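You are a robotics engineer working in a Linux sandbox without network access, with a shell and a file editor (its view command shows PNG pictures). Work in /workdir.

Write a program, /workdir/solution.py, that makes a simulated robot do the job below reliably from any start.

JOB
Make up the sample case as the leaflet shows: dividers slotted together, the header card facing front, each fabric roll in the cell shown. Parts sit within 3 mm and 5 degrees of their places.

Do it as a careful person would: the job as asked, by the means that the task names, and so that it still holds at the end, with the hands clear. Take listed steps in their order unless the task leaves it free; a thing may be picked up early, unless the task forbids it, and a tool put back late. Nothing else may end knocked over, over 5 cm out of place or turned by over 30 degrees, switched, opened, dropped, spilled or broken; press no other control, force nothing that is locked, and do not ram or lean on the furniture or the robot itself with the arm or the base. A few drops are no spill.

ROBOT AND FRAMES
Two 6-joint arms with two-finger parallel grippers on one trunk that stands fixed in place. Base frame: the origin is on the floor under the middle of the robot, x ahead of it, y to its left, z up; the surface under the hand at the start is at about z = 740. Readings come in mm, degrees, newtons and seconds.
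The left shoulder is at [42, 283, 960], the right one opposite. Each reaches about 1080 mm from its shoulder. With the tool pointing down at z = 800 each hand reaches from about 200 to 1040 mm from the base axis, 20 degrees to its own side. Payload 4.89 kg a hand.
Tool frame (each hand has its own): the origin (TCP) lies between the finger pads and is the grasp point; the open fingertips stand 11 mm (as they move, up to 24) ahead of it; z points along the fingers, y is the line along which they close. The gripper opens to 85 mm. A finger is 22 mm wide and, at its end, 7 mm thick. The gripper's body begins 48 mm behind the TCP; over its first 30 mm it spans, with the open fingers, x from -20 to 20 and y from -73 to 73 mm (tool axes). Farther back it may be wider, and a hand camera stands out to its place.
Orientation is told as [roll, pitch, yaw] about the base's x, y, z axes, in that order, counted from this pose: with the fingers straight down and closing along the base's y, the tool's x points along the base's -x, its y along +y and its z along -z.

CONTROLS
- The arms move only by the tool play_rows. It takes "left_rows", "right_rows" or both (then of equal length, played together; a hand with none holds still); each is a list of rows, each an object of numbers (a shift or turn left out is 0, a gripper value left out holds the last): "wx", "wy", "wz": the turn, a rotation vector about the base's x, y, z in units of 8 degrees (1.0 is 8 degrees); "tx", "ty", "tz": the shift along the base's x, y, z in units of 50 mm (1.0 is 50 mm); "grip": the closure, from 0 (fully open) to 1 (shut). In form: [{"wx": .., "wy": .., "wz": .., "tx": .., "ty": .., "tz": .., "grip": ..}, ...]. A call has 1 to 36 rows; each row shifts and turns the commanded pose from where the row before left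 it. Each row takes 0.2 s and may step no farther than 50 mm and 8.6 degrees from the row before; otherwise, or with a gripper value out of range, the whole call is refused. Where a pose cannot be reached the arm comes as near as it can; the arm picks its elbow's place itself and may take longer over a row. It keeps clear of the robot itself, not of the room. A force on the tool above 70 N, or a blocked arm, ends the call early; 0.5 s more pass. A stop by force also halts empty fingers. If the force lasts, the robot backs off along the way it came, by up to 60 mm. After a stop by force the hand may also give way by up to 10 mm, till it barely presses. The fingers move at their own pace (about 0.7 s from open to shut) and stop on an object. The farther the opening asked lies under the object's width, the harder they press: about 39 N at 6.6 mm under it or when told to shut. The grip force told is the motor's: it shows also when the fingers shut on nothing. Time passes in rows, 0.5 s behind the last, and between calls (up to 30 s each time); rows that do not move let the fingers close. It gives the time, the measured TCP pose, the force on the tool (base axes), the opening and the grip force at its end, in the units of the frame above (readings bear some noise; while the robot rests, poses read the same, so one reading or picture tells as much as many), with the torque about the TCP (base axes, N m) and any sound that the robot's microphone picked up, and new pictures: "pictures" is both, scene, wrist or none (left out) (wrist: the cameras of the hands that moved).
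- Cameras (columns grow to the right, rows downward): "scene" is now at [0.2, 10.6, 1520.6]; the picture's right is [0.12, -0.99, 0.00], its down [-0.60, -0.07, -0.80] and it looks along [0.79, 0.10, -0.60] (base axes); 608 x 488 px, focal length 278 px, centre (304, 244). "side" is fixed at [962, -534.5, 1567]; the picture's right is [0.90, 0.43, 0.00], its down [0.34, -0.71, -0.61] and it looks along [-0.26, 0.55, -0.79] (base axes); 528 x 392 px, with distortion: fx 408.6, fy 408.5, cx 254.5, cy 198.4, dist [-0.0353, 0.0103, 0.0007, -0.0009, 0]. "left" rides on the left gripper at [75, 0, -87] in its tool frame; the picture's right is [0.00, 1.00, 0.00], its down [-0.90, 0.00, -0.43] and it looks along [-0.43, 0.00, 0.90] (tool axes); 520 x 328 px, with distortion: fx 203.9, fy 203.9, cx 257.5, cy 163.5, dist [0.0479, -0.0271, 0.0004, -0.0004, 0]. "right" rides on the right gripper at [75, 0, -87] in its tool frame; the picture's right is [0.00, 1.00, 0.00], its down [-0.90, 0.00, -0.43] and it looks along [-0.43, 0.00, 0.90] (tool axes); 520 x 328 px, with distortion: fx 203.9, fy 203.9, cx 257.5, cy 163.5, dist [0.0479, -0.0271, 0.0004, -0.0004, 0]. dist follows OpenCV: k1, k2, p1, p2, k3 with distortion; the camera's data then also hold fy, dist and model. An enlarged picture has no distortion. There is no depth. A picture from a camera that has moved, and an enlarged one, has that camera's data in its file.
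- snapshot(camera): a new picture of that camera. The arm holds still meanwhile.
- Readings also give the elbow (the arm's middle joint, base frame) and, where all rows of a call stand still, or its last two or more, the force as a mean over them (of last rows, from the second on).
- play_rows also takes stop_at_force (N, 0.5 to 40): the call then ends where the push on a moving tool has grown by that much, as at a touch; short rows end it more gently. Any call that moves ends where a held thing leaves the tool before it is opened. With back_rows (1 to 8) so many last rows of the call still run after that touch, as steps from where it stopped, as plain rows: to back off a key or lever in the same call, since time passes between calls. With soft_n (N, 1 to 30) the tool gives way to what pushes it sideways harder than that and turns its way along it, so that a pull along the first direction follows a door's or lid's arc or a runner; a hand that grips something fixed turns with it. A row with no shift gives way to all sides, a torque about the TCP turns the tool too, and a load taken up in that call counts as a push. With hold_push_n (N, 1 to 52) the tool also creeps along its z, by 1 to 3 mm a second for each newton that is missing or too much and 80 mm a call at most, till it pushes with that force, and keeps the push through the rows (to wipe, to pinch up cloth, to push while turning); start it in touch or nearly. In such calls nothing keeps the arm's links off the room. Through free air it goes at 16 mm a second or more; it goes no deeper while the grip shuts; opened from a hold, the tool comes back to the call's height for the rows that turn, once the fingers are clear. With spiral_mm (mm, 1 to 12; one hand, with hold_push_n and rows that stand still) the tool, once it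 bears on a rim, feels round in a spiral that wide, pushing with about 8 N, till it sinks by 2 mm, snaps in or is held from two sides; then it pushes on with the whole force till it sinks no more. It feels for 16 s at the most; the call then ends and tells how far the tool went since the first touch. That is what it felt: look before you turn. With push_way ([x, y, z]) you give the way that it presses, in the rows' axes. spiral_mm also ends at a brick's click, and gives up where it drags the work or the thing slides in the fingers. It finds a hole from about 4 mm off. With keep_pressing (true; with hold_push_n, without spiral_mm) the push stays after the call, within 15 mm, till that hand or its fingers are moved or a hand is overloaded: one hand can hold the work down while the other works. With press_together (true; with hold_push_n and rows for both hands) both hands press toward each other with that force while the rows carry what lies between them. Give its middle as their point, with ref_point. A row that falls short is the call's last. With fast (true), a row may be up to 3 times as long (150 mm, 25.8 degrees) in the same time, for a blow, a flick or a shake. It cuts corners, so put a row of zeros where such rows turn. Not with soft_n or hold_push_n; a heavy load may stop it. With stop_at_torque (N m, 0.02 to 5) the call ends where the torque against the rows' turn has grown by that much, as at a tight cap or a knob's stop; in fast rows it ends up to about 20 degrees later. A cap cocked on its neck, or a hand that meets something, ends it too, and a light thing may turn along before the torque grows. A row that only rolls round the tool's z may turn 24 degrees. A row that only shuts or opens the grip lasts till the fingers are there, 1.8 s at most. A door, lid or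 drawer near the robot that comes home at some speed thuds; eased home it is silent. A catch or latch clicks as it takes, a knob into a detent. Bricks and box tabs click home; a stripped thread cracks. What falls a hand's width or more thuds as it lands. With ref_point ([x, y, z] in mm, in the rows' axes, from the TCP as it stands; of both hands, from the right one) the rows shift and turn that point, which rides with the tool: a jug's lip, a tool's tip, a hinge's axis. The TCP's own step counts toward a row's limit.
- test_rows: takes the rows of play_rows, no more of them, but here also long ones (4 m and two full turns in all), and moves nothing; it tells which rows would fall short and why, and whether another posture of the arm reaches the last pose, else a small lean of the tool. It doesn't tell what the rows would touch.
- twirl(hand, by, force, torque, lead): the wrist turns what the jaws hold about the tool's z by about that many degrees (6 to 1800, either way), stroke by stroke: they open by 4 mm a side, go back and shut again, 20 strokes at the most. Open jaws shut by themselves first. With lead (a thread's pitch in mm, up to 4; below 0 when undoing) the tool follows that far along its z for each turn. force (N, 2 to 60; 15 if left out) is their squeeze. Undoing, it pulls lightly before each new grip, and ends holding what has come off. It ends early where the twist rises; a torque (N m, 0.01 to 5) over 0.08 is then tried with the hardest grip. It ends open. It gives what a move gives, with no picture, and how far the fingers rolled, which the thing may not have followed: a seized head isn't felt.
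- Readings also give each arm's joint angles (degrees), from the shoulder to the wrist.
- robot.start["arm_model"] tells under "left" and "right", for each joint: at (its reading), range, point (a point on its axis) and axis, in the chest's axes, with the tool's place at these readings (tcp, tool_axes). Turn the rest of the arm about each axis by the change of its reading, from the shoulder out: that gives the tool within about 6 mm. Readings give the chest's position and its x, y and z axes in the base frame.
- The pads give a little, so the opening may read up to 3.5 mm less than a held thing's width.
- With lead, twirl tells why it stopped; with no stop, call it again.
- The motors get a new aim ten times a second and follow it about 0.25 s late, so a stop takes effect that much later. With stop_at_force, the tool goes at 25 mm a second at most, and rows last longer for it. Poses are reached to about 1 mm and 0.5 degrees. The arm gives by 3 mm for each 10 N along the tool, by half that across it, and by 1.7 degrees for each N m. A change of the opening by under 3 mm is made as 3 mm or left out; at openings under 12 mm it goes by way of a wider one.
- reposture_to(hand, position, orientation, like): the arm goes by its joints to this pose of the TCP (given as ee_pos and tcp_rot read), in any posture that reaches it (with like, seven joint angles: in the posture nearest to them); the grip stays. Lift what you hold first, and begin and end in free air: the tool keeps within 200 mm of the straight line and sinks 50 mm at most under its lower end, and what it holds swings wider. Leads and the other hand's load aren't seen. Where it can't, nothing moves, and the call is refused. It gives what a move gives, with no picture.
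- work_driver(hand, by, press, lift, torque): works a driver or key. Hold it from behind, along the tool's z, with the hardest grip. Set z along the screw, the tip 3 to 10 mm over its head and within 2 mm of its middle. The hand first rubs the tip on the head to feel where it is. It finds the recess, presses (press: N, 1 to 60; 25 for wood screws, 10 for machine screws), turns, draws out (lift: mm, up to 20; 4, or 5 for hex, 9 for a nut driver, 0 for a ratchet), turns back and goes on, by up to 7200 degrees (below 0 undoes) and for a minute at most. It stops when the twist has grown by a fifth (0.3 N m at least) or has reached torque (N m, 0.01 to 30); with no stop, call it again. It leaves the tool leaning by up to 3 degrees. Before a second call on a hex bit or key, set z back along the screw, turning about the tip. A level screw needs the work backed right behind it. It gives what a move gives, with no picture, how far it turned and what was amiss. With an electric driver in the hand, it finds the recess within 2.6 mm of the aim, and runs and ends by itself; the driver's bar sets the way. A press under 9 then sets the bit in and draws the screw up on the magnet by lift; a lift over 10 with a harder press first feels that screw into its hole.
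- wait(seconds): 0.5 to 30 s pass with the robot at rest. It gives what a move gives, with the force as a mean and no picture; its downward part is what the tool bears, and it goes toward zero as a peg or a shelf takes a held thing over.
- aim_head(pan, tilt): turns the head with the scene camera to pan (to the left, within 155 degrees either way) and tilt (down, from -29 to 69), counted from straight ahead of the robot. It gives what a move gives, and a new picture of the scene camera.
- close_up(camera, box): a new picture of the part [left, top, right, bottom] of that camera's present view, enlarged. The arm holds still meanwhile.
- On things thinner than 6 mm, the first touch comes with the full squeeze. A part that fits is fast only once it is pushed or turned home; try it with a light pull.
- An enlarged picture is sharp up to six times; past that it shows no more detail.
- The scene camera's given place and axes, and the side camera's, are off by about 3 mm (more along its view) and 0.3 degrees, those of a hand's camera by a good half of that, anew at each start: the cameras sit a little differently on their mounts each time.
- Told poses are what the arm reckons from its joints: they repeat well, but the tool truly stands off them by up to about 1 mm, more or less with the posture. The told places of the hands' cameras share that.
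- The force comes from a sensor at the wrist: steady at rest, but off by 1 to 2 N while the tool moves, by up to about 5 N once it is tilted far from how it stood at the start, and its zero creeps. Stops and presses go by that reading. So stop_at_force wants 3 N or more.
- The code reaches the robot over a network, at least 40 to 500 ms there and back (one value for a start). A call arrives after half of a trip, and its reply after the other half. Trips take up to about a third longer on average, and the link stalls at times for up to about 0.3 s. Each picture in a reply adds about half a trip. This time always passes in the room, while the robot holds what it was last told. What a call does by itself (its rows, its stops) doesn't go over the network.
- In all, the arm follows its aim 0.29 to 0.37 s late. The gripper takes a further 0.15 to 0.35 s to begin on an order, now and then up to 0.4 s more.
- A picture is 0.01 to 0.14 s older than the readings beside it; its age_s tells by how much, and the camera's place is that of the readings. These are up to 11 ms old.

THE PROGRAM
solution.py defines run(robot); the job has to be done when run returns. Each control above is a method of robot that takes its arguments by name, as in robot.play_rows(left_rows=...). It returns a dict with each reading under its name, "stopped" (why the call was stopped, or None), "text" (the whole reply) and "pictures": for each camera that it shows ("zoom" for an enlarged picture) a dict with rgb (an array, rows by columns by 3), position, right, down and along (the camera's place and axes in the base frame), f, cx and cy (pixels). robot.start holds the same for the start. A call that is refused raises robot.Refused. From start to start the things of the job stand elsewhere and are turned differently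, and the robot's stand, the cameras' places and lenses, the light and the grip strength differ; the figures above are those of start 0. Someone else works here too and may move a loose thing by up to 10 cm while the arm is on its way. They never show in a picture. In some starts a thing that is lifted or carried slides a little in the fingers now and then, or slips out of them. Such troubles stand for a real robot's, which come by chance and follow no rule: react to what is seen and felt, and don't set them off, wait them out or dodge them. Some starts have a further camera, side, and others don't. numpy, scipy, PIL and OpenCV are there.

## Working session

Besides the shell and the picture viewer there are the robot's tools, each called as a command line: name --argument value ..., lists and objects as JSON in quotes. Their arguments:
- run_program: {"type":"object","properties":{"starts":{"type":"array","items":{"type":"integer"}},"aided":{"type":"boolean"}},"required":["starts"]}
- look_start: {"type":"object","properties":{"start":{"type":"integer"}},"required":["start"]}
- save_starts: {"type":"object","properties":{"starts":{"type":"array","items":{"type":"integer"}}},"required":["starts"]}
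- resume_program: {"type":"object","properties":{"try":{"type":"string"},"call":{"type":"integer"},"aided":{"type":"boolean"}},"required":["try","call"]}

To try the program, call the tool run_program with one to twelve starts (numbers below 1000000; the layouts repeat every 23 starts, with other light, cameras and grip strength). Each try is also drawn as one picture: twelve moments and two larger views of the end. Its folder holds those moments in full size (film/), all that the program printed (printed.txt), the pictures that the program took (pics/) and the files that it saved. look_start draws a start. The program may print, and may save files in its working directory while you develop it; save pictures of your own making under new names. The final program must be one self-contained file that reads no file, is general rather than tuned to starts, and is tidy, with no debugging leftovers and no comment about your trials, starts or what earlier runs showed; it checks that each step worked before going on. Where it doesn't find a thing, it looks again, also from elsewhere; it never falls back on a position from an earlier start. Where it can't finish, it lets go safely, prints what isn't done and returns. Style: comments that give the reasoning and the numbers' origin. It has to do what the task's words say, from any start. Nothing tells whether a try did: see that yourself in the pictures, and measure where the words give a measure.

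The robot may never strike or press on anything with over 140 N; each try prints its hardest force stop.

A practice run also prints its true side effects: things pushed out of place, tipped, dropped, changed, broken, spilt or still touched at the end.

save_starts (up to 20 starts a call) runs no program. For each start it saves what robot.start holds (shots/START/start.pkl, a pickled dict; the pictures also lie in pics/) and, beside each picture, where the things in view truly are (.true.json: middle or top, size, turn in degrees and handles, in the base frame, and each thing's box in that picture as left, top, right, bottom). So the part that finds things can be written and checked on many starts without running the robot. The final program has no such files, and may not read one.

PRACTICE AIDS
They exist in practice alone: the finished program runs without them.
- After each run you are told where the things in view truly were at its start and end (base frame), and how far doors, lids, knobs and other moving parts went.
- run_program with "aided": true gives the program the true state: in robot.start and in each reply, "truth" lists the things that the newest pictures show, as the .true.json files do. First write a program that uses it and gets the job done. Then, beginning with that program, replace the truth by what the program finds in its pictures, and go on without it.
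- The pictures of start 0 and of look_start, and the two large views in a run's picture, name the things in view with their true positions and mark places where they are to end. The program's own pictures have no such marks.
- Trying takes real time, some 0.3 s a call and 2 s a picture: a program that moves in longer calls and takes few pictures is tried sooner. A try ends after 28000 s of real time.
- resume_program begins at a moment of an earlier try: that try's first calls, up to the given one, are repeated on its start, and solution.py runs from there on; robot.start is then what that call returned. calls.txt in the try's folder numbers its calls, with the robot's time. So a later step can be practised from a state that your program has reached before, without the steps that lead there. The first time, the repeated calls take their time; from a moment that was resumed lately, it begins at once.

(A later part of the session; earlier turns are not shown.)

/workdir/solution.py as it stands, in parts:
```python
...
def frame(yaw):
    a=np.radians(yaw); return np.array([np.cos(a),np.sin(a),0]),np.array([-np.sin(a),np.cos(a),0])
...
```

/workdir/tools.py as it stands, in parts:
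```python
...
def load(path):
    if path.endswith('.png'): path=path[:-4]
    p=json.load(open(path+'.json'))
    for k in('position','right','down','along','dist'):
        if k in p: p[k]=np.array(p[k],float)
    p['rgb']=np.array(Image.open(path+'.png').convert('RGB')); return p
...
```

View /workdir/v/a.png

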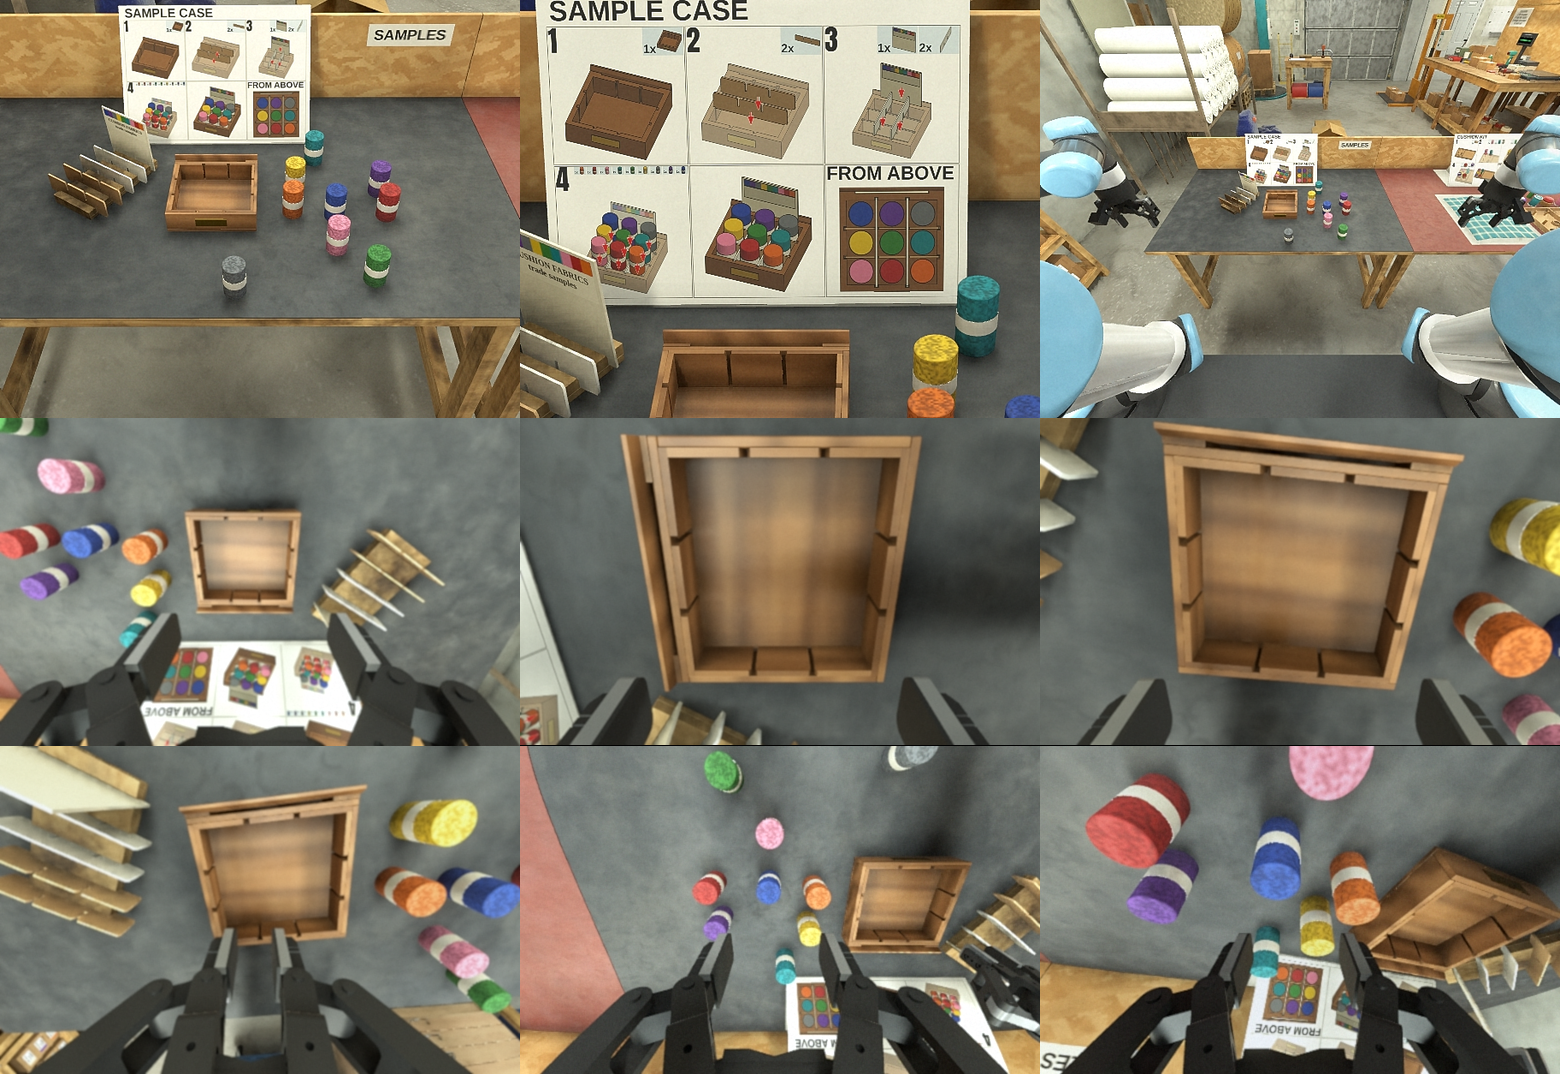

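```bash
cd /workdir; mkdir -p src; cat > src/10_head.py <<'E'
"""Make up the sample case as its leaflet shows.

The leaflet's order is kept: the two long dividers, then the header card and the
two cross dividers, then the nine fabric rolls.  The left hand first draws the
case round and into the reach of both arms and then does the flat parts; the
right hand does the rolls.  Everything is found afresh in pictures, by fitting
the edges of its known shape, right before it is touched, and looked at again
afterwards.  Lengths are in mm, angles in degrees, forces in N.
"""
import itertools

import cv2
import numpy as np
from scipy import ndimage
from scipy.optimize import least_squares, linear_sum_assignment
from scipy.spatial.transform import Rotation

UP = np.array([0.0, 0.0, 1.0])
TABLE = 740.0                      # the top's height, as the task gives it

# The case, measured in enlarged pictures.  Its own x runs from the name plate
# (front) to the card's slot (back), its y to the left; z is the base frame's.
FLOOR, RIM, LIP = TABLE + 5.0, TABLE + 47.5, TABLE + 59.0
CASE_X, CASE_Y = 85.0, 86.0        # half the outer length and width
INNER_FRONT, INNER_BACK, INNER_Y = -74.0, 64.0, 75.0
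SLOT_FRONT, SLOT_BACK, SLOT_Y = 75.0, 79.0, 61.0
LONG_X = (18.5, -28.5)             # the grooves of the long dividers
CROSS_Y = (25.5, -25.5)            # and of the cross dividers
MOUTH, GROOVE_DEPTH = 6.4, 5.0     # a groove flares to this width at the rim
CELL_X, CELL_Y = (42.0, -5.0, -52.0), (51.0, 0.0, -51.0)

# The slotted block that the flat parts come in.  Its own x runs across the
# slots toward the card, whose print faces the dividers.
BLOCK_X, BLOCK_Y, BLOCK_TOP, SLOT_FLOOR = 100.0, 50.0, TABLE + 20.0, TABLE + 8.0
THICK = 3.0                        # every flat part
SIZE = {'long': (159.0, 40.0), 'cross': (147.0, 40.0), 'card': (120.0, 125.0)}
RACKED = (('long', -80.0), ('long', -40.0), ('cross', 0.0), ('cross', 40.0), ('card', 80.0))
CARD_LEAN = -6.0                   # the card's top hangs over by its play in the slot

ROLL_R, ROLL_H = 20.0, 70.0
BAND = (27.0, 43.0)                # the paper band's edges, from a roll's end


class Trouble(Exception):
    """A step did not work out."""


# ---------------------------------------------------------------- geometry

def turn(axis, degrees):
    return Rotation.from_euler(axis, degrees, degrees=True).as_matrix()


def wrap(degrees, period=360.0):
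    return (degrees + period / 2) % period - period / 2


def unit(v):
    return v / np.maximum(np.linalg.norm(v, axis=-1, keepdims=True), 1e-9)


def heading(v):
    return float(np.degrees(np.arctan2(v[1], v[0])))


def way(degrees):
    return turn('z', degrees)[:, 0]


def placed(pose, points):
    """Points of a thing that stands on the table at pose = (x, y, yaw)."""
    return np.asarray(points, float) @ turn('z', pose[2]).T + [pose[0], pose[1], 0.0]


def within(pose, points):
    """The inverse of placed."""
    return (np.asarray(points, float) - [pose[0], pose[1], 0.0]) @ turn('z', pose[2])


class Box:
    """An oriented box, for lines of sight and for clearances."""

    def __init__(self, low, high, origin=(0.0, 0.0, 0.0), axes=np.eye(3)):
        low, high = np.minimum(low, high).astype(float), np.maximum(low, high).astype(float)
        self.axes, self.half = axes, (high - low) / 2
        self.middle = np.asarray(origin, float) + axes @ ((high + low) / 2)

    @classmethod
    def at(cls, pose, low, high):
        return cls(low, high, (pose[0], pose[1], 0.0), turn('z', pose[2]))

    def distance(self, points):
        d = np.abs((points - self.middle) @ self.axes) - self.half
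        return np.linalg.norm(np.maximum(d, 0), axis=-1) + np.minimum(d.max(-1), 0)

    def hides(self, eye, points, margin):
        start = (eye - self.middle) @ self.axes
        ray = (points - eye) @ self.axes + 1e-9
        a, b = (-self.half - margin - start) / ray, (self.half + margin - start) / ray
        enter, leave = np.minimum(a, b).max(-1), np.maximum(a, b).min(-1)
        return (enter < leave) & (enter < 1) & (leave > 0)

    def skin(self, step):
        ticks = [np.linspace(-h, h, int(2 * h / step) + 2) for h in self.half]
        p = np.stack(np.meshgrid(*ticks), -1).reshape(-1, 3)
        return p[(np.abs(p) > self.half - 1e-6).any(1)] @ self.axes.T + self.middle


class Post:
    """A standing roll, for lines of sight and for clearances."""

    def __init__(self, xy, foot=TABLE):
        self.xy, self.foot = np.asarray(xy[:2], float), foot

    def distance(self, points):
        d = np.stack([np.linalg.norm(points[..., :2] - self.xy, axis=-1) - ROLL_R,
                      points[..., 2] - self.foot - ROLL_H], -1)
        return np.linalg.norm(np.maximum(d, 0), axis=-1) + np.minimum(d.max(-1), 0)

    def hides(self, eye, points, margin):
        ray = points - eye
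        t = (self.xy - eye[:2]) @ ray[..., :2].T / np.maximum((ray[..., :2] ** 2).sum(-1), 1e-9)
        under_top = (self.foot + ROLL_H + margin - eye[2]) / np.minimum(ray[..., 2], -1e-6)
        nearest = eye[:2] + np.clip(t, under_top, 1)[..., None] * ray[..., :2]
        return (under_top < 1) & (np.linalg.norm(nearest - self.xy, axis=-1) < ROLL_R + margin)


def fingertip(gap):
    """How far the tips stand ahead of the TCP: they swing on 57.5 mm links,
    from 11 mm when open to 24 mm when shut."""
    return float(np.sqrt(57.5 ** 2 - (gap / 2 - 5.5) ** 2) - 33.0)


def hand_boxes(gap, origin=(0.0, 0.0, 0.0), axes=np.eye(3)):
    """The gripper's outline, measured in one hand's pictures of the other."""
    y, tip, elbow = gap / 2, fingertip(gap), 62.0 + 0.13 * gap
    finger = [((-11, y, tip - 38), (11, y + 7, tip)),                       # pad
              ((-7, y + 7, tip - 40), (7, y + 12.5, tip - 6)),              # its backing
              ((-14, y, tip - 58), (14, y + 29, tip - 39)),                 # knuckle
              ((-18, min(y, 12), -85), (18, y + 14, tip - 56)),             # inner link
              ((-10, y + 14, tip - 72), (10, (y + 29 + elbow) / 2, tip - 58)),
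              ((-10, y + 14, -95), (10, elbow, tip - 72))]                  # outer link
    parts = finger + [((a[0], -a[1], a[2]), (b[0], -b[1], b[2])) for a, b in finger]
    parts += [((-20, -42, -95), (20, 42, -48)), ((-38, -38, -240), (38, 38, -92)),
              ((-58, -20, -122), (-35, 20, -80)), ((38, -10, -126), (70, 10, -100)),
              ((68, -14, -116), (97, 14, -80))]                             # camera
    return [Box(a, b, origin, axes) for a, b in parts]

E
cat > src/20_view.py <<'E'

# ---------------------------------------------------------------- pictures

class View:
    """A picture with its camera.  `mount` corrects the camera's told place
    (three shifts in mm, three turns in degrees, along its own axes), and
    `blockers` are things that are known to stand in the line of sight."""

    def __init__(self, picture, mount=np.zeros(6), blockers=()):
        self.rgb = np.asarray(picture['rgb'], np.float32)
        self.height, self.width = self.rgb.shape[:2]
        self.told_eye = np.array(picture['position'], float)
        self.told_axes = np.array([picture[k] for k in ('right', 'down', 'along')], float)
        self.f = np.array([picture['f'], picture.get('fy', picture['f'])], float)
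        self.centre = np.array([picture['cx'], picture['cy']], float) - 0.5
        self.dist = picture.get('dist')
        self.blockers = list(blockers)
        self.remount(mount)

    def remount(self, mount):
        self.eye = self.told_eye + mount[:3] @ self.told_axes
        self.axes = Rotation.from_rotvec(mount[3:], degrees=True).as_matrix() @ self.told_axes

    def project(self, points):
        d = (np.asarray(points, float) - self.eye) @ self.axes.T
        xy = d[..., :2] / np.maximum(d[..., 2:], 1.0)
        if self.dist is not None:
            k1, k2, p1, p2, k3 = self.dist
            x, y = xy[..., 0], xy[..., 1]
            r2 = np.minimum(x * x + y * y, 2.5)     # the lens model ends at the picture's corner
            g = 1 + r2 * (k1 + r2 * (k2 + r2 * k3))
            xy = np.stack([x * g + 2 * p1 * x * y + p2 * (r2 + 2 * x * x),
                           y * g + p1 * (r2 + 2 * y * y) + 2 * p2 * x * y], -1)
        return xy * self.f + self.centre

    def mm_per_pixel(self, points):
        return (np.asarray(points, float) - self.eye) @ self.axes[2] / self.f[0]

    def shows(self, points, border=2.0, margin=2.0):
        points = np.asarray(points, float)
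        flat = points.reshape(-1, 3)
        px = self.project(flat)
        seen = (px > border).all(1) & (px < [self.width - 1 - border, self.height - 1 - border]).all(1)
        for thing in self.blockers:
            seen[seen] = ~thing.hides(self.eye, flat[seen], margin)
        return seen.reshape(points.shape[:-1])

    def pixels(self, px, image=None):
        image = self.rgb if image is None else image
        grid = np.clip(px, -9, 9999).reshape(len(px), -1, 2).astype(np.float32)
        values = cv2.remap(image, grid, None, cv2.INTER_LINEAR, borderMode=cv2.BORDER_REPLICATE)
        return values.reshape(px.shape[:-1] + image.shape[2:])

    def colours(self, points):
        return self.pixels(self.project(points))


class Plan:
    """A square of the table's plan, onto which pictures are redrawn at a given
    height: what lies at that height then shows in its true shape and place."""

    def __init__(self, middle, half, step):
        self.step = step
        ticks = np.arange(-half, half + step / 2, step)
        self.xy = np.stack(np.meshgrid(middle[0] + ticks, middle[1] + ticks), -1)

    def draw(self, view, z):
        points = np.dstack([self.xy, np.full(self.xy.shape[:2], z)])
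        coarser = self.step / max(float(view.mm_per_pixel(points[len(points) // 2, len(points) // 2])), 0.05)
        image = cv2.GaussianBlur(view.rgb, (0, 0), float(np.clip(0.4 * coarser, 0.3, 4.0)))
        return view.pixels(view.project(points), image), view.shows(points)

    def slopes(self, view, z):
        """The direction in which the red channel rises (wood and card are
        brighter in it than the mat), with strong edges counting no more than
        fair ones."""
        image, seen = self.draw(view, z)
        red = np.log(image[..., 0] + 20)
        g = np.dstack([cv2.Sobel(red, cv2.CV_32F, 1, 0), cv2.Sobel(red, cv2.CV_32F, 0, 1)]) / 8
        g /= np.sqrt((g ** 2).sum(-1, keepdims=True) + 0.05 ** 2)
        return g * seen[..., None]

    def stamp(self, xy, values):
        """A correlation kernel that holds `values` at the offsets `xy`."""
        n = int(np.abs(xy).max() / self.step) + 2
        kernel = np.zeros((2 * n + 1, 2 * n + 1), np.float32)
        at = xy / self.step + n
        low = np.floor(at).astype(int)
        for corner in ((0, 0), (0, 1), (1, 0), (1, 1)):
            share = np.prod(1 - np.abs(at - low - corner), axis=1)
            np.add.at(kernel, (low[:, 1] + corner[1], low[:, 0] + corner[0]), share * values)
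        return kernel

    def peaks(self, score, count, apart):
        """Row and column of the best local maxima, the best first."""
        tops = np.argwhere(score == ndimage.maximum_filter(score, int(apart / self.step) | 1))
        return tops[np.argsort(-score[tops[:, 0], tops[:, 1]])[:count]]


def correlate(image, kernel):
    return cv2.filter2D(np.ascontiguousarray(image, np.float32), -1, kernel, borderType=cv2.BORDER_CONSTANT)


class Edges:
    """Short pieces of a thing's edges: each has a point, the edge's direction
    and the direction across it toward the brighter (or the thing's own) side."""

    def __init__(self, points=np.zeros((0, 3)), along=np.zeros((0, 3)), inward=np.zeros((0, 3))):
        self.points, self.along, self.inward = points, along, inward

    @classmethod
    def line(cls, a, b, inward, step=4.0):
        a, b = np.array(a, float), np.array(b, float)
        n = max(1, int(round(np.linalg.norm(b - a) / step)))
        points = a + (np.arange(n)[:, None] + 0.5) / n * (b - a)
        return cls(points, np.tile(unit(b - a), (n, 1)), np.tile(np.array(inward, float), (n, 1)))

    def __add__(self, other):
        return Edges(*[np.vstack(pair) for pair in zip(self.arrays(), other.arrays())])

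    def __getitem__(self, which):
        return Edges(*[a[which] for a in self.arrays()])

    def __len__(self):
        return len(self.points)

    def arrays(self):
        return self.points, self.along, self.inward

    def moved(self, origin, axes):
        return Edges(self.points @ axes.T + origin, self.along @ axes.T, self.inward @ axes.T)

    def at(self, pose):
        return self.moved(np.array([pose[0], pose[1], 0.0]), turn('z', pose[2]))


def search(view, edges, middle, half, yaws, step=2.0, count=4):
    """The likeliest poses, within `half` of `middle`, of a thing on the table
    whose upper faces have these level edges."""
    size = np.linalg.norm(edges.points[:, :2], axis=1).max()
    plan = Plan(middle, half + size, step)
    levels = np.unique(edges.points[:, 2])
    slopes = [plan.slopes(view, z) for z in levels]
    scores = []
    for yaw in yaws:
        turned, score = edges.at((0.0, 0.0, yaw)), 0.0
        for z, g in zip(levels, slopes):
            part = turned[turned.points[:, 2] == z]
            for k in (0, 1):
                score = score + correlate(g[..., k], plan.stamp(part.points[:, :2], part.inward[:, k]))
        scores.append(score / len(edges))
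    best, which = np.max(scores, 0), np.argmax(scores, 0)
    best[np.abs(plan.xy - middle[:2]).max(-1) > half] = -1
    return [np.append(plan.xy[i, j], yaws[which[i, j]]) for i, j in plan.peaks(best, count, 16.0)]


def rising_red(profiles):
    """How clearly each profile steps up in red toward its inward end."""
    return np.gradient(np.log(profiles[..., 0] + 20), axis=1)


def trace(view, edges, reach, response=rising_red, width=1.5, floor=0.012):
    """Look across each edge piece, up to `reach` mm either way, for the real
    edge.  Gives the pixels found, the normals there, which pieces were in view
    and which of them showed an edge."""
    px = view.project(edges.points)
    tangent = view.project(edges.points + 0.5 * width * edges.along) - px
    normal = unit(tangent) @ np.array([[0.0, 1.0], [-1.0, 0.0]])
    normal *= np.where(((view.project(edges.points + 0.5 * edges.inward) - px) * normal).sum(1) < 0, -1, 1)[:, None]
    span = np.maximum(reach / np.maximum(view.mm_per_pixel(edges.points), 0.02), 1.5)
    n = int(np.ceil(np.percentile(span, 90))) + 3
    t = np.arange(-n, n + 0.25, 0.5)
    grid = (px[:, None, None] + t[None, :, None, None] * normal[:, None, None]
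            + np.linspace(-2, 2, 5)[None, None, :, None] * tangent[:, None, None])
    profiles = ndimage.gaussian_filter1d(view.pixels(grid).mean(2), 1.6, axis=1, mode='nearest')
    r = 2 * response(profiles)
    crest = np.zeros(r.shape, bool)
    crest[:, 1:-1] = (r[:, 1:-1] >= r[:, :-2]) & (r[:, 1:-1] > r[:, 2:])
    near = 1 - 0.5 * (t / span[:, None]) ** 2       # of two like edges, the nearer one
    k = np.clip(np.argmax(np.where(crest & (np.abs(t) <= span[:, None]), r * near, -1), 1), 1, len(t) - 2)
    i = np.arange(len(k))
    a, b, c = r[i, k - 1], r[i, k], r[i, k + 1]
    offset = t[k] + 0.25 * (a - c) / np.minimum(a - 2 * b + c, -1e-9)
    seen = view.shows(edges.points, border=4.0)
    found = seen & crest[i, k] & (np.abs(t[k]) <= span) & (b > floor)
    return px + np.where(found, offset, 0.0)[:, None] * normal, normal, seen, found


class Fit:
    """Moves a model's parameters until its edges lie on those of the picture.
    `spread` is how far each may stray from its guess where the picture does not
    tell.  `support` is the share of the edges in view that were then found in
    their place, and `error` is each parameter's standard error."""

    def __init__(self, view, model, guess, spread, reaches=(4.0, 2.5, 1.5), **tracing):
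        guess, spread = np.array(guess, float), np.array(spread, float)
        self.value = guess
        for reach in reaches:
            edges = model(self.value)
            px, normal, seen, found = trace(view, edges, reach, **tracing)
            mm = view.mm_per_pixel(edges.points)
            noise = np.maximum(0.1 * reach, 0.4 * mm)

            def misses(value):
                return ((view.project(model(value).points) - px) * normal).sum(1) * mm / noise * found

            def cost(value):
                m = misses(value)
                return np.append(np.sign(m) * np.sqrt(np.log1p(m * m)), (value - guess) / spread)

            self.value = least_squares(cost, self.value, method='lm', x_scale=spread, max_nfev=120).x
        self.seen, self.good = seen, found & (np.abs(misses(self.value)) < 2.5)
        self.support = self.good.sum() / max(seen.sum(), 1)
        self.pixels, self.normals = px, normal
        slope = np.array([(misses(self.value + 0.01 * d) - misses(self.value))[self.good] / 0.01
                          for d in np.eye(len(guess))])
        self.error = np.sqrt(np.diag(np.linalg.inv(slope @ slope.T + np.diag(spread ** -2.0))))

E
cat > src/30_case.py <<'E'

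# ---------------------------------------------------------------- the case

def case_edges():
    """The edges of the rim's and the lip's upper faces."""
    line, e = Edges.line, Edges()
    front, half = -CASE_X, MOUTH / 2
    e += line((front, 3 - CASE_Y, RIM), (front, CASE_Y - 3, RIM), (1, 0, 0))
    e += line((SLOT_FRONT, 3 - SLOT_Y, RIM), (SLOT_FRONT, SLOT_Y - 3, RIM), (-1, 0, 0))
    e += line((CASE_X, 3 - CASE_Y, LIP), (CASE_X, CASE_Y - 3, LIP), (-1, 0, 0))
    for side in (1, -1):
        e += line((front + 3, side * CASE_Y, RIM), (SLOT_FRONT - 3, side * CASE_Y, RIM), (0, -side, 0))
        stops = (INNER_BACK + half,) + LONG_X + (INNER_FRONT - half,)
        for a, b in zip(stops, stops[1:]):
            e += line((a - half - 2, side * INNER_Y, RIM), (b + half + 2, side * INNER_Y, RIM), (0, side, 0))
        wall = INNER_BACK if side > 0 else INNER_FRONT
        stops = (INNER_Y + half,) + CROSS_Y + (-INNER_Y - half,)
        for a, b in zip(stops, stops[1:]):
            e += line((wall, a - half - 2, RIM), (wall, b + half + 2, RIM), (side, 0, 0))
        for k, flank in itertools.product((0, 1), (1, -1)):
            x, y = LONG_X[k] + flank * half, CROSS_Y[k] + flank * half
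            e += line((x, side * (INNER_Y + 1), RIM), (x, side * (INNER_Y + 4), RIM), (flank, 0, 0), 1.5)
            e += line((wall + side, y, RIM), (wall + 4 * side, y, RIM), (0, flank, 0), 1.5)
    return e


CASE_EDGES = case_edges()


def woodiness(rgb):
    """Whether a colour is a brown: clearly more red than green than blue."""
    r, g, b = np.moveaxis(np.log(rgb + 10), -1, 0)
    return (r - b > 0.3) & (r - g > 0.1) & (g > b)


def fit_case(view, guess, reaches=(4.0, 2.5, 1.5, 1.2)):
    fit = Fit(view, CASE_EDGES.at, guess, (20.0, 20.0, 10.0), reaches)
    rim = CASE_EDGES.at(fit.value)[fit.seen]
    fit.wood = woodiness(view.colours(rim.points + 2 * rim.inward)).mean() if len(rim) else 0.0
    fit.merit = fit.good.sum() * fit.wood
    return fit


def find_case(view, middle, half, yaws=np.arange(-180.0, 180.0, 3.0)):
    """The best fit of the case near `middle`.  It is nearly square, so each
    likely place is also fitted in the other quarter turns that `yaws` allows."""
    fits = []
    for pose in search(view, CASE_EDGES, np.array(middle[:2]), half, yaws):
        if not fits or np.linalg.norm(pose[:2] - fits[0].value[:2]) > 30:
            fits += [fit_case(view, pose + [0, 0, quarter]) for quarter in (0, 90, 180, -90)
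                     if np.abs(wrap(pose[2] + quarter - yaws)).min() < 5]
    return max(fits, key=lambda fit: fit.merit)

E
cat > build.sh <<'E'
#!/bin/bash
cd /workdir; cat src/[0-9]*.py > lib.py; cp lib.py solution.py
for f in "$@"; do cat $f >> solution.py; done
python3 -c "import ast;ast.parse(open('solution.py').read())"
E
chmod +x build.sh; ./build.sh; cat > t_case.py <<'E'
from lib import *
import pickle,glob,time
for f in sorted(glob.glob('runs/007_*/data.pkl')):
    D=pickle.load(open(f,'rb')); t=[x for x in D['scene']['truth'] if x['name']=='sample case'][0]
    tr=np.array(t['centre'][:2]+[t['yaw']+90]); out=f[9:16]
    for n,mid,half in [('table',(800,0),330),('over',tr+[40,-50,0],130),('casez0',tr,20),('case0',tr,20)]:
        v=View(D[n]['pic']); t0=time.time(); ft=find_case(v,mid,half); d=ft.value-tr; d[2]=wrap(d[2])
        out+=' | %s %s s%.2f w%.2f %.1fs'%(n,np.round(d,1),ft.support,ft.wood,time.time()-t0)
    print(out)
E
python3 t_case.py
```

```text
Traceback (most recent call last):
  File "/workdir/t_case.py", line 7, in <module>
    v=View(D[n]['pic']); t0=time.time(); ft=find_case(v,mid,half); d=ft.value-tr; d[2]=wrap(d[2])
                                            ~~~~~~~~~^^^^^^^^^^^^
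  File "/workdir/lib.py", line 414, in find_case
    for pose in search(view, CASE_EDGES, np.array(middle[:2]), half, yaws):
                ~~~~~~^^^^^^^^^^^^^^^^^^^^^^^^^^^^^^^^^^^^^^^^^^^^^^^^^^^^
  File "/workdir/lib.py", line 298, in search
    score = score + correlate(g[..., k], plan.stamp(part.points[:, :2], part.inward[:, k]))
                                         ~~~~~~~~~~^^^^^^^^^^^^^^^^^^^^^^^^^^^^^^^^^^^^^^^
  File "/workdir/lib.py", line 233, in stamp
    n = int(np.abs(xy).max() / self.step) + 2
            ~~~~~~~~~~~~~~^^
ValueError: zero-size array to reduction operation maximum which has no identity
```

```bash
cd /workdir; python3 - <<'E'
import re
s=open('src/10_head.py').read()
s=s.replace("""    return Rotation.from_euler(axis, degrees, degrees=True).as_matrix()
""","""    c, s = np.cos(np.radians(degrees)), np.sin(np.radians(degrees))
    return np.array({'x': [[1, 0, 0], [0, c, -s], [0, s, c]], 'y': [[c, 0, s], [0, 1, 0], [-s, 0, c]],
                     'z': [[c, -s, 0], [s, c, 0], [0, 0, 1]]}[axis])
""")
open('src/10_head.py','w').write(s)
s=open('src/20_view.py').read()
s=s.replace("turned[turned.points[:, 2] == z]","turned[edges.points[:, 2] == z]")
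open('src/20_view.py','w').write(s)
E
./build.sh; python3 t_case.py
```

```text
start23 | table [ -10.2    6.1 -180. ] s0.92 w1.00 3.1s | over [-1.1 -1.   0.5] s0.95 w0.92 1.4s | casez0 [-2.  -1.6  0.4] s0.55 w0.99 0.8s | case0 [-0.8 -0.5  0.5] s0.87 w0.94 0.8s
start25 | table [-6.4  2.3 -0.2] s0.89 w1.00 3.2s | over [-0.1 -0.6 -0.1] s0.95 w0.68 1.4s | casez0 [-0.2 -0.6  0.1] s0.97 w1.00 0.8s | case0 [-0.4 -0.5  0.1] s0.98 w1.00 0.8s
start26 | table [10.8 -3.7 -0.1] s0.99 w1.00 3.1s | over [-0.6 -1.6 -0.3] s0.67 w1.00 1.4s | casez0 [-0.4 -4.1 89.7] s0.43 w1.00 0.8s | case0 [-0.6 -1.9 -0.4] s0.61 w1.00 0.8s
start29 | table [ 1.8  4.2 -0.4] s0.98 w1.00 3.0s | over [ 1.3 -1.7 -0.2] s0.96 w1.00 1.4s | casez0 [ 0.8 -1.5 -0.2] s0.90 w1.00 0.9s | case0 [ 0.4 -1.4 -0.2] s0.86 w1.00 0.9s
start31 | table [ 4.7 -3.9 -0.2] s0.86 w1.00 3.1s | over [-0.  -1.8  0.1] s0.89 w0.87 1.2s | casez0 [-11.   -1.5 179.9] s0.72 w0.90 0.8s | case0 [-0.3 -1.8 -0. ] s0.92 w0.92 0.7s
start37 | table [ -6.9   2.4 179.4] s0.88 w1.00 3.2s | over [-1.2 -1.9 -0.3] s0.95 w1.00 1.5s | casez0 [-2.2 -0.8 -0.3] s0.52 w0.99 0.8s | case0 [-1.3 -1.1 -0.4] s0.56 w1.00 0.8s
start41 | table [2.9 0.6 0.2] s0.92 w1.00 3.4s | over [ 0.3 -1.2 -0. ] s0.99 w1.00 1.5s | casez0 [ 0.3 -0.8  0. ] s0.98 w1.00 0.8s | case0 [ 0.3 -0.9  0. ] s0.95 w1.00 0.9s
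start45 | table [11.2 -4.2  0.2] s0.86 w1.00 3.4s | over [-0.5 -1.4  0.3] s0.97 w1.00 1.4s | casez0 [ 0.   0.1 90.1] s0.57 w0.99 0.9s | case0 [ 0.1 -2.6  0.3] s0.67 w0.98 0.8s
```

```bash
cd /workdir; cat > t_cal.py <<'E'
from lib import *
import pickle,glob,time,sys
np.set_printoptions(suppress=True,linewidth=200,precision=2)
res=[]
for f in sorted(glob.glob('runs/007_*/data.pkl')):
    D=pickle.load(open(f,'rb')); t=[x for x in D['scene']['truth'] if x['name']=='sample case'][0]
    tr=np.array(t['centre'][:2]+[t['yaw']+90])
    for names in (['casez0','casez1','casez2','casez3'],['case0','case1','case2','case3','over']):
        V=[View(D[n]['pic']) for n in names]
        x=np.r_[tr,np.zeros(6)]
        for reach in (4,2.5,1.5,1.2):
            obs=[]
            for v in V:
                v.remount(x[3:]); px,n,seen,found=trace(v,CASE_EDGES.at(x[:3]),reach); obs.append((px,n,found,v.mm_per_pixel(CASE_EDGES.at(x[:3]).points)))
            def miss(x):
                P=CASE_EDGES.at(x[:3]).points; out=[]
                for v,(px,n,fd,mm) in zip(V,obs):
                    v.remount(x[3:]); out.append(((v.project(P)-px)*n).sum(1)*mm*fd)
                return np.array(out)
            x=least_squares(lambda x:np.r_[miss(x).ravel()/0.3,x[3:]/[2,2,2,.2,.2,.2]],x,loss='cauchy').x
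        m=miss(x); m[m==0]=np.nan
        print(f[9:16],names[0],'pose',x[:3]-tr,'mount',x[3:],'mad',np.nanmedian(np.abs(m),1))
        if names[0]=='casez0': res.append(m)
res=np.concatenate(res); med=np.nanmedian(res,0)
key={}
for p,i,m in zip(CASE_EDGES.points,CASE_EDGES.inward,med):
    k=(tuple(i), round(float(abs(i[0])*p[0]+abs(i[1])*p[1]),1)); key.setdefault(k,[]).append(m)
for k,v in key.items(): print([int(a) for a in k[0][:2]],k[1],'%.2f'%np.nanmedian(v),end=' | ')
E
python3 t_cal.py 2>&1 | grep -v Warn
```

```text
start23 casez0 pose [-1.19  0.67  0.53] mount [ 0.89 -0.17 -2.19  0.15 -0.17  0.02] mad [0.21 0.24 0.18 0.16]
start23 case0 pose [-1.14  0.63  0.4 ] mount [ 1.06  0.42 -1.48 -0.04 -0.1  -0.12] mad [0.42 0.27 0.21 0.26 0.59]
start25 casez0 pose [ 0.56 -0.27  0.05] mount [ 0.43  0.01  1.54  0.06  0.01 -0.  ] mad [0.14 0.08 0.09 0.11]
start25 case0 pose [ 0.49 -0.23  0.43] mount [ 0.26  0.33  1.88 -0.05 -0.09  0.36] mad [0.17 0.22 0.21 0.28 0.38]
start26 casez0 pose [ 0.47 -0.01 -0.27] mount [ 1.39 -0.34  2.49  0.13 -0.16 -0.02] mad [0.28 0.2  0.25 0.22]
start26 case0 pose [ 0.42 -0.02 -0.29] mount [ 1.23 -0.21  3.49  0.02 -0.17 -0.07] mad [0.47 0.29 0.31 0.33 0.73]
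start29 casez0 pose [-0.53  0.39 -0.16] mount [ 1.68 -1.54  0.36  0.03 -0.03 -0.01] mad [0.11 0.1  0.11 0.12]
start29 case0 pose [-0.62  0.32 -0.1 ] mount [ 1.44 -0.31  0.86 -0.28 -0.08  0.  ] mad [0.3  0.25 0.21 0.27 0.38]
start31 casez0 pose [ 0.28 -1.11  0.13] mount [ 1.08  0.07 -0.64  0.07  0.08  0.12] mad [0.17 0.11 0.15 0.13]
start31 case0 pose [ 0.17 -1.03  0.16] mount [ 0.89  0.75 -0.17 -0.11  0.03  0.13] mad [0.28 0.2  0.28 0.16 0.34]
start37 casez0 pose [-1.21 -1.81 -0.27] mount [ 0.31  0.28 -3.63  0.07 -0.08  0.07] mad [0.14 0.07 0.1  0.08]
start37 case0 pose [-1.24 -1.78 -0.42] mount [ 0.45  0.92 -3.14 -0.11 -0.01 -0.1 ] mad [0.3  0.19 0.25 0.18 0.35]
start41 casez0 pose [0.73 0.17 0.01] mount [ 0.32  0.07 -0.46  0.09 -0.14 -0.03] mad [0.13 0.14 0.15 0.16]
start41 case0 pose [0.72 0.09 0.81] mount [ 0.15  1.24  0.25 -0.22 -0.3   0.73] mad [0.24 0.33 0.34 0.34 0.43]
start45 casez0 pose [-0.93  0.    0.26] mount [ 1.63 -0.47 -3.26  0.11 -0.08  0.06] mad [0.07 0.14 0.08 0.09]
start45 case0 pose [-0.99 -0.01 -0.74] mount [ 2.91  0.06 -2.76 -0.04  0.35 -0.87] mad [0.25 0.26 0.17 0.24 0.41]
[1, 0] -85.0 0.10 | [-1, 0] 75.0 0.03 | [-1, 0] 85.0 0.20 | [0, -1] 86.0 0.02 | [0, 1] 75.0 0.09 | [1, 0] 64.0 0.18 | [1, 0] 21.7 0.29 | [0, 1] 28.7 0.21 | [-1, 0] 15.3 0.27 | [0, -1] 22.3 0.31 | [1, 0] -25.3 0.48 | [0, 1] -22.3 0.39 | [-1, 0] -31.7 0.15 | [0, -1] -28.7 0.14 | [0, 1] -86.0 -0.01 | [0, -1] -75.0 0.05 | [-1, 0] -74.0 0.07 | 
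```

```bash
cd /workdir
python3 - <<'E'
s=open('src/20_view.py').read()
s=s.replace("""    return np.gradient(np.log(profiles[..., 0] + 20), axis=1)
""","""    red = profiles[..., 0]
    return np.gradient(red, axis=1) / (red.max(1, keepdims=True) + 20)
""").replace("floor=0.012","floor=0.01")
s=s.replace('''    def colours(self, points):
        return self.pixels(self.project(points))
''','''    def colours(self, points):
        return self.pixels(self.project(points))

    def silhouette(self, boxes):
        mask = np.zeros((self.height, self.width), np.uint8)
        for box in boxes:
            corners = np.round(16 * self.project(box.skin(1e4)).clip(-3000, 3000)).astype(np.int32)
            cv2.fillConvexPoly(mask, cv2.convexHull(corners), 1, shift=4)
        return mask > 0
''')
open('src/20_view.py','w').write(s)
s=open('src/30_case.py').read()
s=s[:s.index('def fit_case')]+'''def case_boxes(pose):
    return [Box.at(pose, (-CASE_X, -CASE_Y, TABLE), (CASE_X, CASE_Y, RIM)),
            Box.at(pose, (SLOT_BACK, -CASE_Y, TABLE), (CASE_X, CASE_Y, LIP))]


def fit_case(view, guess, reaches=(4.0, 2.5, 1.5, 1.2)):
    fit = Fit(view, CASE_EDGES.at, guess, (20.0, 20.0, 10.0), reaches)
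    rim = CASE_EDGES.at(fit.value)[fit.seen]
    fit.wood = woodiness(view.colours(rim.points + 2 * rim.inward)).mean() if len(rim) else 0.0
    return fit


def find_case(view, middle, half, yaws=np.arange(-180.0, 180.0, 3.0)):
    """The best fit of the case near `middle`.  Its rim is nearly square, so the
    likeliest place is fitted in every quarter turn that `yaws` allows; the lip
    then tells them apart, as only one outline covers all the wood and no mat."""
    fits = [fit_case(view, pose) for pose in search(view, CASE_EDGES, np.array(middle[:2]), half, yaws)]
    best = max(fits, key=lambda fit: fit.good.sum() * fit.wood)
    rim_middle, fits = placed(best.value, (CELL_X[1], 0, 0)), [best]
    for yaw in best.value[2] + np.array([90.0, 180.0, -90.0]):
        if np.abs(wrap(yaw - yaws)).min() < 5:
            fits.append(fit_case(view, np.append((rim_middle - CELL_X[1] * way(yaw))[:2], wrap(yaw))))
    wood = np.where(woodiness(view.rgb), 1.0, -1.0)
    cover = np.array([wood[view.silhouette(case_boxes(fit.value))].sum() for fit in fits])
    # Two per cent of the outline weigh as much as a tenth of the edges.
    pixels = (2 * CASE_X / view.mm_per_pixel(rim_middle + RIM * UP)) ** 2
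    return fits[int(np.argmax(5 * cover / pixels + [fit.support for fit in fits]))]

'''
open('src/30_case.py','w').write(s)
E
cat > src/35_block.py <<'E'

# ---------------------------------------------------------------- the block

def top_edges(kind, x, z):
    """Both long edges of a flat part's top, which lies along y."""
    end = SIZE[kind][0] / 2 - 4
    # A long divider's top is cut by the slots for the cross dividers.
    runs = [(-end, -30), (-21, 21), (30, end)] if kind == 'long' else [(-end, end)]
    return sum((Edges.line((x + side * THICK / 2, a, z), (x + side * THICK / 2, b, z), (-side, 0, 0))
                for a, b in runs for side in (1, -1)), Edges())


def racked_top(slot):
    """Where the middle of a part's top lies in the block's frame."""
    kind, x = RACKED[slot]
    return np.array([x + (CARD_LEAN if kind == 'card' else 0.0), 0.0, SLOT_FLOOR + SIZE[kind][1]])


def block_edges(slots):
    """The tops of the parts that are still in the block, and the block's own."""
    e = sum((top_edges(RACKED[slot][0], *racked_top(slot)[[0, 2]]) for slot in slots), Edges())
    for side in (1, -1):
        e += Edges.line((side * BLOCK_X, 3 - BLOCK_Y, BLOCK_TOP), (side * BLOCK_X, BLOCK_Y - 3, BLOCK_TOP),
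                        (-side, 0, 0))
        e += Edges.line((3 - BLOCK_X, side * BLOCK_Y, BLOCK_TOP), (BLOCK_X - 3, side * BLOCK_Y, BLOCK_TOP),
                        (0, -side, 0))
    return e


def racked_box(pose, slot):
    top, half = racked_top(slot), SIZE[RACKED[slot][0]][0] / 2
    return Box.at(pose, (top[0] - THICK / 2, -half, SLOT_FLOOR), (RACKED[slot][1] + THICK / 2, half, top[2]))


def block_boxes(pose, slots):
    return ([Box.at(pose, (-BLOCK_X, -BLOCK_Y, TABLE), (BLOCK_X, BLOCK_Y, BLOCK_TOP))]
            + [racked_box(pose, slot) for slot in slots])


def find_block(view, slots, middle, half, yaws=np.arange(-180.0, 180.0, 2.0)):
    """The best fit of the block near `middle`.  The rows of parts also match
    one slot along or the other way round; the colours settle that, as the long
    dividers are brown and the cross dividers and the card white."""
    edges, fits = block_edges(slots), []
    for pose in search(view, edges, np.array(middle[:2]), half, yaws, step=1.5, count=6):
        all_edges = edges.at(pose)
        hidden = np.any([racked_box(pose, slot).hides(view.eye, all_edges.points + 2 * UP, 0.0)
                         for slot in slots] + [np.zeros(len(edges), bool)], 0)
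        fit = Fit(view, edges[~hidden].at, pose, (10.0, 10.0, 5.0), (3.0, 2.0))
        agree = [1.0]
        for slot in slots:
            tops = placed(fit.value, racked_top(slot) + np.outer(np.linspace(-55, 55, 12), (0, 1, 0)))
            tops = tops[view.shows(tops)]
            if len(tops):
                agree.append(np.mean(woodiness(view.colours(tops)) == (RACKED[slot][0] == 'long')))
        fit.agree = np.mean(agree)
        fits.append(fit)
    return max(fits, key=lambda fit: fit.good.sum() * fit.agree ** 2)

E
cat > src/40_rolls.py <<'E'

# ---------------------------------------------------------------- the rolls

def disc(radius, step):
    ticks = np.arange(-radius, radius + step / 2, step)
    xy = np.stack(np.meshgrid(ticks, ticks), -1).reshape(-1, 2)
    return xy[np.linalg.norm(xy, axis=1) <= radius]


def arc(z, degrees, radius=ROLL_R):
    """A level arc round the z axis; its inward side is the middle."""
    a = np.radians(np.asarray(degrees, float))
    out = np.stack([np.cos(a), np.sin(a), 0 * a], -1)
    return Edges(radius * out + z * UP, np.cross(UP, out), -out)


def tint(rgb):
    """Two numbers for a colour that don't depend on how brightly it is lit."""
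    r, g, b = np.moveaxis(np.log(np.asarray(rgb, float) + 12), -1, 0)
    return np.stack([(r - g) / np.sqrt(2), (r + g - 2 * b) / np.sqrt(6)], -1)


def mat_colour(view):
    """The commonest colour on the table is the grey mat's: it shows the
    camera's colour cast and brightness."""
    image, seen = Plan((800.0, 0.0), 350.0, 5.0).draw(view, TABLE)
    pixels = image[seen]
    pixels = pixels[np.linalg.norm(tint(pixels), axis=1) < 0.22]
    return np.median(pixels, 0) if len(pixels) > 30 else np.full(3, 90.0)


def colour_step(profiles):
    """How fast the colour changes along each profile, whichever way."""
    change = np.gradient(profiles, axis=1) / (profiles.mean((1, 2), keepdims=True) + 30)
    return np.linalg.norm(change - 0.5 * change.mean(-1, keepdims=True), axis=-1)


def spot_rolls(view, middle, half, top=TABLE + ROLL_H, count=24):
    """Places near `middle` where a circle of a roll's size shows at the height
    of a roll's top, each with how clearly it shows."""
    plan = Plan(middle, half + ROLL_R + 6, 1.25)
    image, seen = plan.draw(view, top)
    image = cv2.GaussianBlur(np.log(image + 20), (0, 0), 1.0)
    image = image - 0.4 * image.mean(-1, keepdims=True)
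    gx, gy = (cv2.Sobel(image, cv2.CV_32F, *d) / 8 for d in ((1, 0), (0, 1)))
    # With the angle doubled, an edge counts the same whichever side is brighter.
    level = (gx * gx + gy * gy).sum(-1) + 0.02 ** 2
    twice = [(gx * gx - gy * gy).sum(-1) / level * seen, 2 * (gx * gy).sum(-1) / level * seen]
    ring = arc(0.0, np.arange(0.0, 360.0, 3.0)).points[:, :2]
    angle = 2 * np.arctan2(ring[:, 1], ring[:, 0])
    score = sum(correlate(t, plan.stamp(ring, w / len(ring))) for t, w in zip(twice, (np.cos(angle), np.sin(angle))))
    score[np.abs(plan.xy - middle[:2]).max(-1) > half] = -1
    return [(plan.xy[i, j], float(score[i, j])) for i, j in plan.peaks(score, count, 24.0)]


def top_colour(view, xy, top=TABLE + ROLL_H):
    """A roll's colour, and how far the tint varies over its top."""
    inside = disc(ROLL_R - 5, 2.5)
    points = np.column_stack([inside + xy[:2], np.full(len(inside), top)])
    seen = view.shows(points)
    if seen.mean() < 0.4:
        return np.zeros(3), 9.0
    rgb = view.colours(points[seen])
    middle = np.median(rgb, 0)
    return middle, float(np.percentile(np.linalg.norm(tint(rgb) - tint(middle), axis=1), 85))

E
./build.sh; python3 t_case.py; cat > t_block.py <<'E'
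from lib import *
import pickle,glob,time
np.set_printoptions(suppress=True,linewidth=220,precision=2)
for f in sorted(glob.glob('runs/007_*/data.pkl')):
    D=pickle.load(open(f,'rb')); T=D['table']['truth']; t=min([x for x in T if x['name']=='cross divider'],key=lambda x:x['centre'][0])
    tr=np.array(t['centre'][:2]+[t['yaw']+90]); out=f[9:16]
    for n,mid,half in [('table',(800,100),330),('over',tr+[40,-50,0],130)]:
        v=View(D[n]['pic']); t0=time.time(); ft=find_block(v,range(5),mid,half); d=ft.value-tr; d[2]=wrap(d[2])
        out+=' | %s %s s%.2f a%.2f %.1fs'%(n,np.round(d,1),ft.support,ft.agree,time.time()-t0)
    print(out)
    R=np.array([x['centre'][:2] for x in T if x['name']=='fabric roll'])
    for n in ('table','rolls'):
        v=View(D[n]['pic']); sp=spot_rolls(v,np.array([800,-100.]),330,count=30)
        good=[s for xy,s in sp if np.linalg.norm(R-xy,axis=1).min()<14]; bad=[s for xy,s in sp if np.linalg.norm(R-xy,axis=1).min()>=14]
        print('   ',n,np.array(good),np.array(bad[:4]),mat_colour(v))
E
python3 t_block.py
```

```text
start23 | table [ 0.2  4.1 -0. ] s0.89 w1.00 3.7s | over [-1.  -0.9  0.5] s1.00 w0.92 1.6s | casez0 [-2.2 -1.6  0.4] s0.54 w0.99 1.0s | case0 [-0.5 -0.4  0.4] s0.83 w0.94 1.0s
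start25 | table [-6.1  2.1 -0.3] s0.88 w1.00 3.4s | over [ 0.  -0.7  0. ] s0.99 w0.66 1.4s | casez0 [-0.1 -0.7  0.1] s1.00 w1.00 0.9s | case0 [-0.1 -0.6  0.1] s1.00 w1.00 0.9s
start26 | table [10.8 -3.7 -0.2] s0.99 w1.00 3.6s | over [-0.5 -2.3 -0.4] s0.88 w1.00 1.5s | casez0 [ 0.2 -1.6 -0.3] s0.56 w1.00 1.0s | case0 [-0.7 -2.2 -0.4] s0.86 w1.00 1.0s
start29 | table [ 2.   4.2 -0.5] s0.97 w1.00 3.3s | over [ 1.6 -1.9 -0.2] s0.97 w1.00 1.4s | casez0 [ 0.9 -1.6 -0.2] s0.95 w1.00 0.9s | case0 [ 0.8 -1.6 -0.2] s0.95 w1.00 0.9s
start31 | table [ 5.  -4.1 -0.2] s0.94 w1.00 3.3s | over [ 0.1 -2.   0. ] s0.90 w0.87 1.4s | casez0 [-0.5 -1.9 -0. ] s0.85 w0.91 1.0s | case0 [-0.3 -1.8 -0. ] s0.92 w0.92 0.9s
start37 | table [ 3.  -0.7 -0.5] s0.90 w1.00 3.4s | over [-0.9 -1.5 -0.4] s0.92 w1.00 1.5s | casez0 [-2.3 -0.8 -0.3] s0.50 w1.00 0.9s | case0 [-1.8 -0.9 -0.4] s0.54 w1.00 0.9s
start41 | table [3.  0.7 0.2] s0.92 w1.00 3.4s | over [ 0.6 -1.2 -0.1] s0.99 w1.00 1.6s | casez0 [ 0.5 -0.8 -0. ] s1.00 w1.00 1.0s | case0 [ 0.5 -0.8 -0. ] s0.97 w1.00 0.9s
start45 | table [11.2 -4.2  0.2] s0.98 w1.00 3.8s | over [ 0.2 -1.7  0.2] s0.99 w0.97 1.6s | casez0 [ 0.8 -1.1  0.1] s0.41 w0.94 1.0s | case0 [ 0.6 -1.6  0.2] s0.57 w0.96 1.1s
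start23 | table [ 2.4  5.4 -0.2] s0.94 a0.76 12.7s | over [-1.4 -2.   0.3] s0.92 a0.85 4.6s
    table [0.97 0.94 0.93 0.93 0.92 0.91 0.9  0.89 0.82] [0.63 0.59 0.57 0.56] [114.89 114.34 104.36]
    rolls [0.98 0.91 0.9  0.9  0.9  0.88 0.88 0.84 0.72] [0.52 0.5  0.45 0.45] [128.2  118.52 104.06]
start25 | table [-5.3  2.5 -0.5] s0.94 a0.99 15.8s | over [-0.7  0.3 -0.2] s0.93 a0.72 5.8s
    table [0.95 0.94 0.91 0.9  0.89 0.87 0.86 0.84 0.84] [0.57 0.57 0.57 0.54] [101.08  97.81  90.13]
    rolls [0.96 0.93 0.91 0.9  0.83 0.81 0.55 0.43] [0.7  0.58 0.57 0.56] [82.07 83.21 80.56]
start26 | table [ 9.4 -3.1 -0.1] s0.94 a0.83 14.4s | over [-1.4 -0.2 -0.1] s0.57 a0.71 5.5s
    table [0.95 0.93 0.91 0.9  0.89 0.88 0.87 0.86 0.85 0.51] [0.63 0.63 0.59 0.58] [103.03 104.5   95.96]
    rolls [0.97 0.93 0.91 0.9  0.86 0.83 0.83 0.73 0.41] [0.57 0.54 0.52 0.51] [113.26 119.41 114.18]
start29 | table [ 5.7  4.6 -1. ] s0.90 a0.79 14.6s | over [ 2.8 -0.8 -0.5] s0.84 a0.76 5.5s
    table [0.96 0.94 0.91 0.91 0.9  0.9  0.89 0.88 0.86] [0.58 0.57 0.55 0.54] [119.94 111.02  92.76]
    rolls [0.91 0.9  0.9  0.88 0.87 0.87 0.84 0.75 0.5 ] [0.49 0.48 0.46 0.46] [127.71 119.86 106.36]
start31 | table [ 4.1 -1.8 -0.3] s0.78 a0.96 14.4s | over [ 0.2 -5.5 -0.2] s0.88 a0.76 5.4s
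    table [0.96 0.93 0.91 0.9  0.89 0.89 0.87 0.86 0.85] [0.7  0.58 0.57 0.57] [95.64 97.13 89.46]
    rolls [0.97 0.91 0.9  0.9  0.9  0.89 0.88 0.86] [0.62 0.58 0.56 0.53] [98.49 99.23 95.18]
start37 | table [ 3.5 -0.3 -0.5] s0.79 a0.90 15.3s | over [-0.2 -3.3 -0.4] s0.85 a0.81 5.2s
    table [0.95 0.95 0.93 0.92 0.91 0.9  0.89 0.86 0.83] [0.64 0.63 0.59 0.59] [107.88 104.07  95.95]
    rolls [0.95 0.93 0.92 0.9  0.9  0.9  0.89 0.88 0.66] [0.57 0.53 0.52 0.51] [137.95 126.54 113.56]
start41 | table [ 3.4  2.1 -0.2] s0.86 a0.82 14.0s | over [ 1.  -0.8 -0.2] s0.83 a0.90 5.5s
    table [0.96 0.92 0.91 0.91 0.91 0.89 0.89 0.85 0.84] [0.6  0.57 0.57 0.56] [105.52 102.89  96.3 ]
    rolls [0.96 0.94 0.92 0.91 0.91 0.9  0.89 0.75] [0.64 0.6  0.59 0.59] [106.81 107.05 100.38]
start45 | table [ 9.7 -2.   0.3] s0.86 a0.81 14.4s | over [ 0.7 -2.4  0.1] s0.92 a0.97 5.5s
    table [0.93 0.51] [0.97 0.94 0.91 0.91] [93.01 97.14 94.44]
    rolls [0.94 0.93 0.91 0.91 0.91 0.87 0.86 0.84] [0.63 0.59 0.56 0.56] [ 96.86 106.04 107.76]
```

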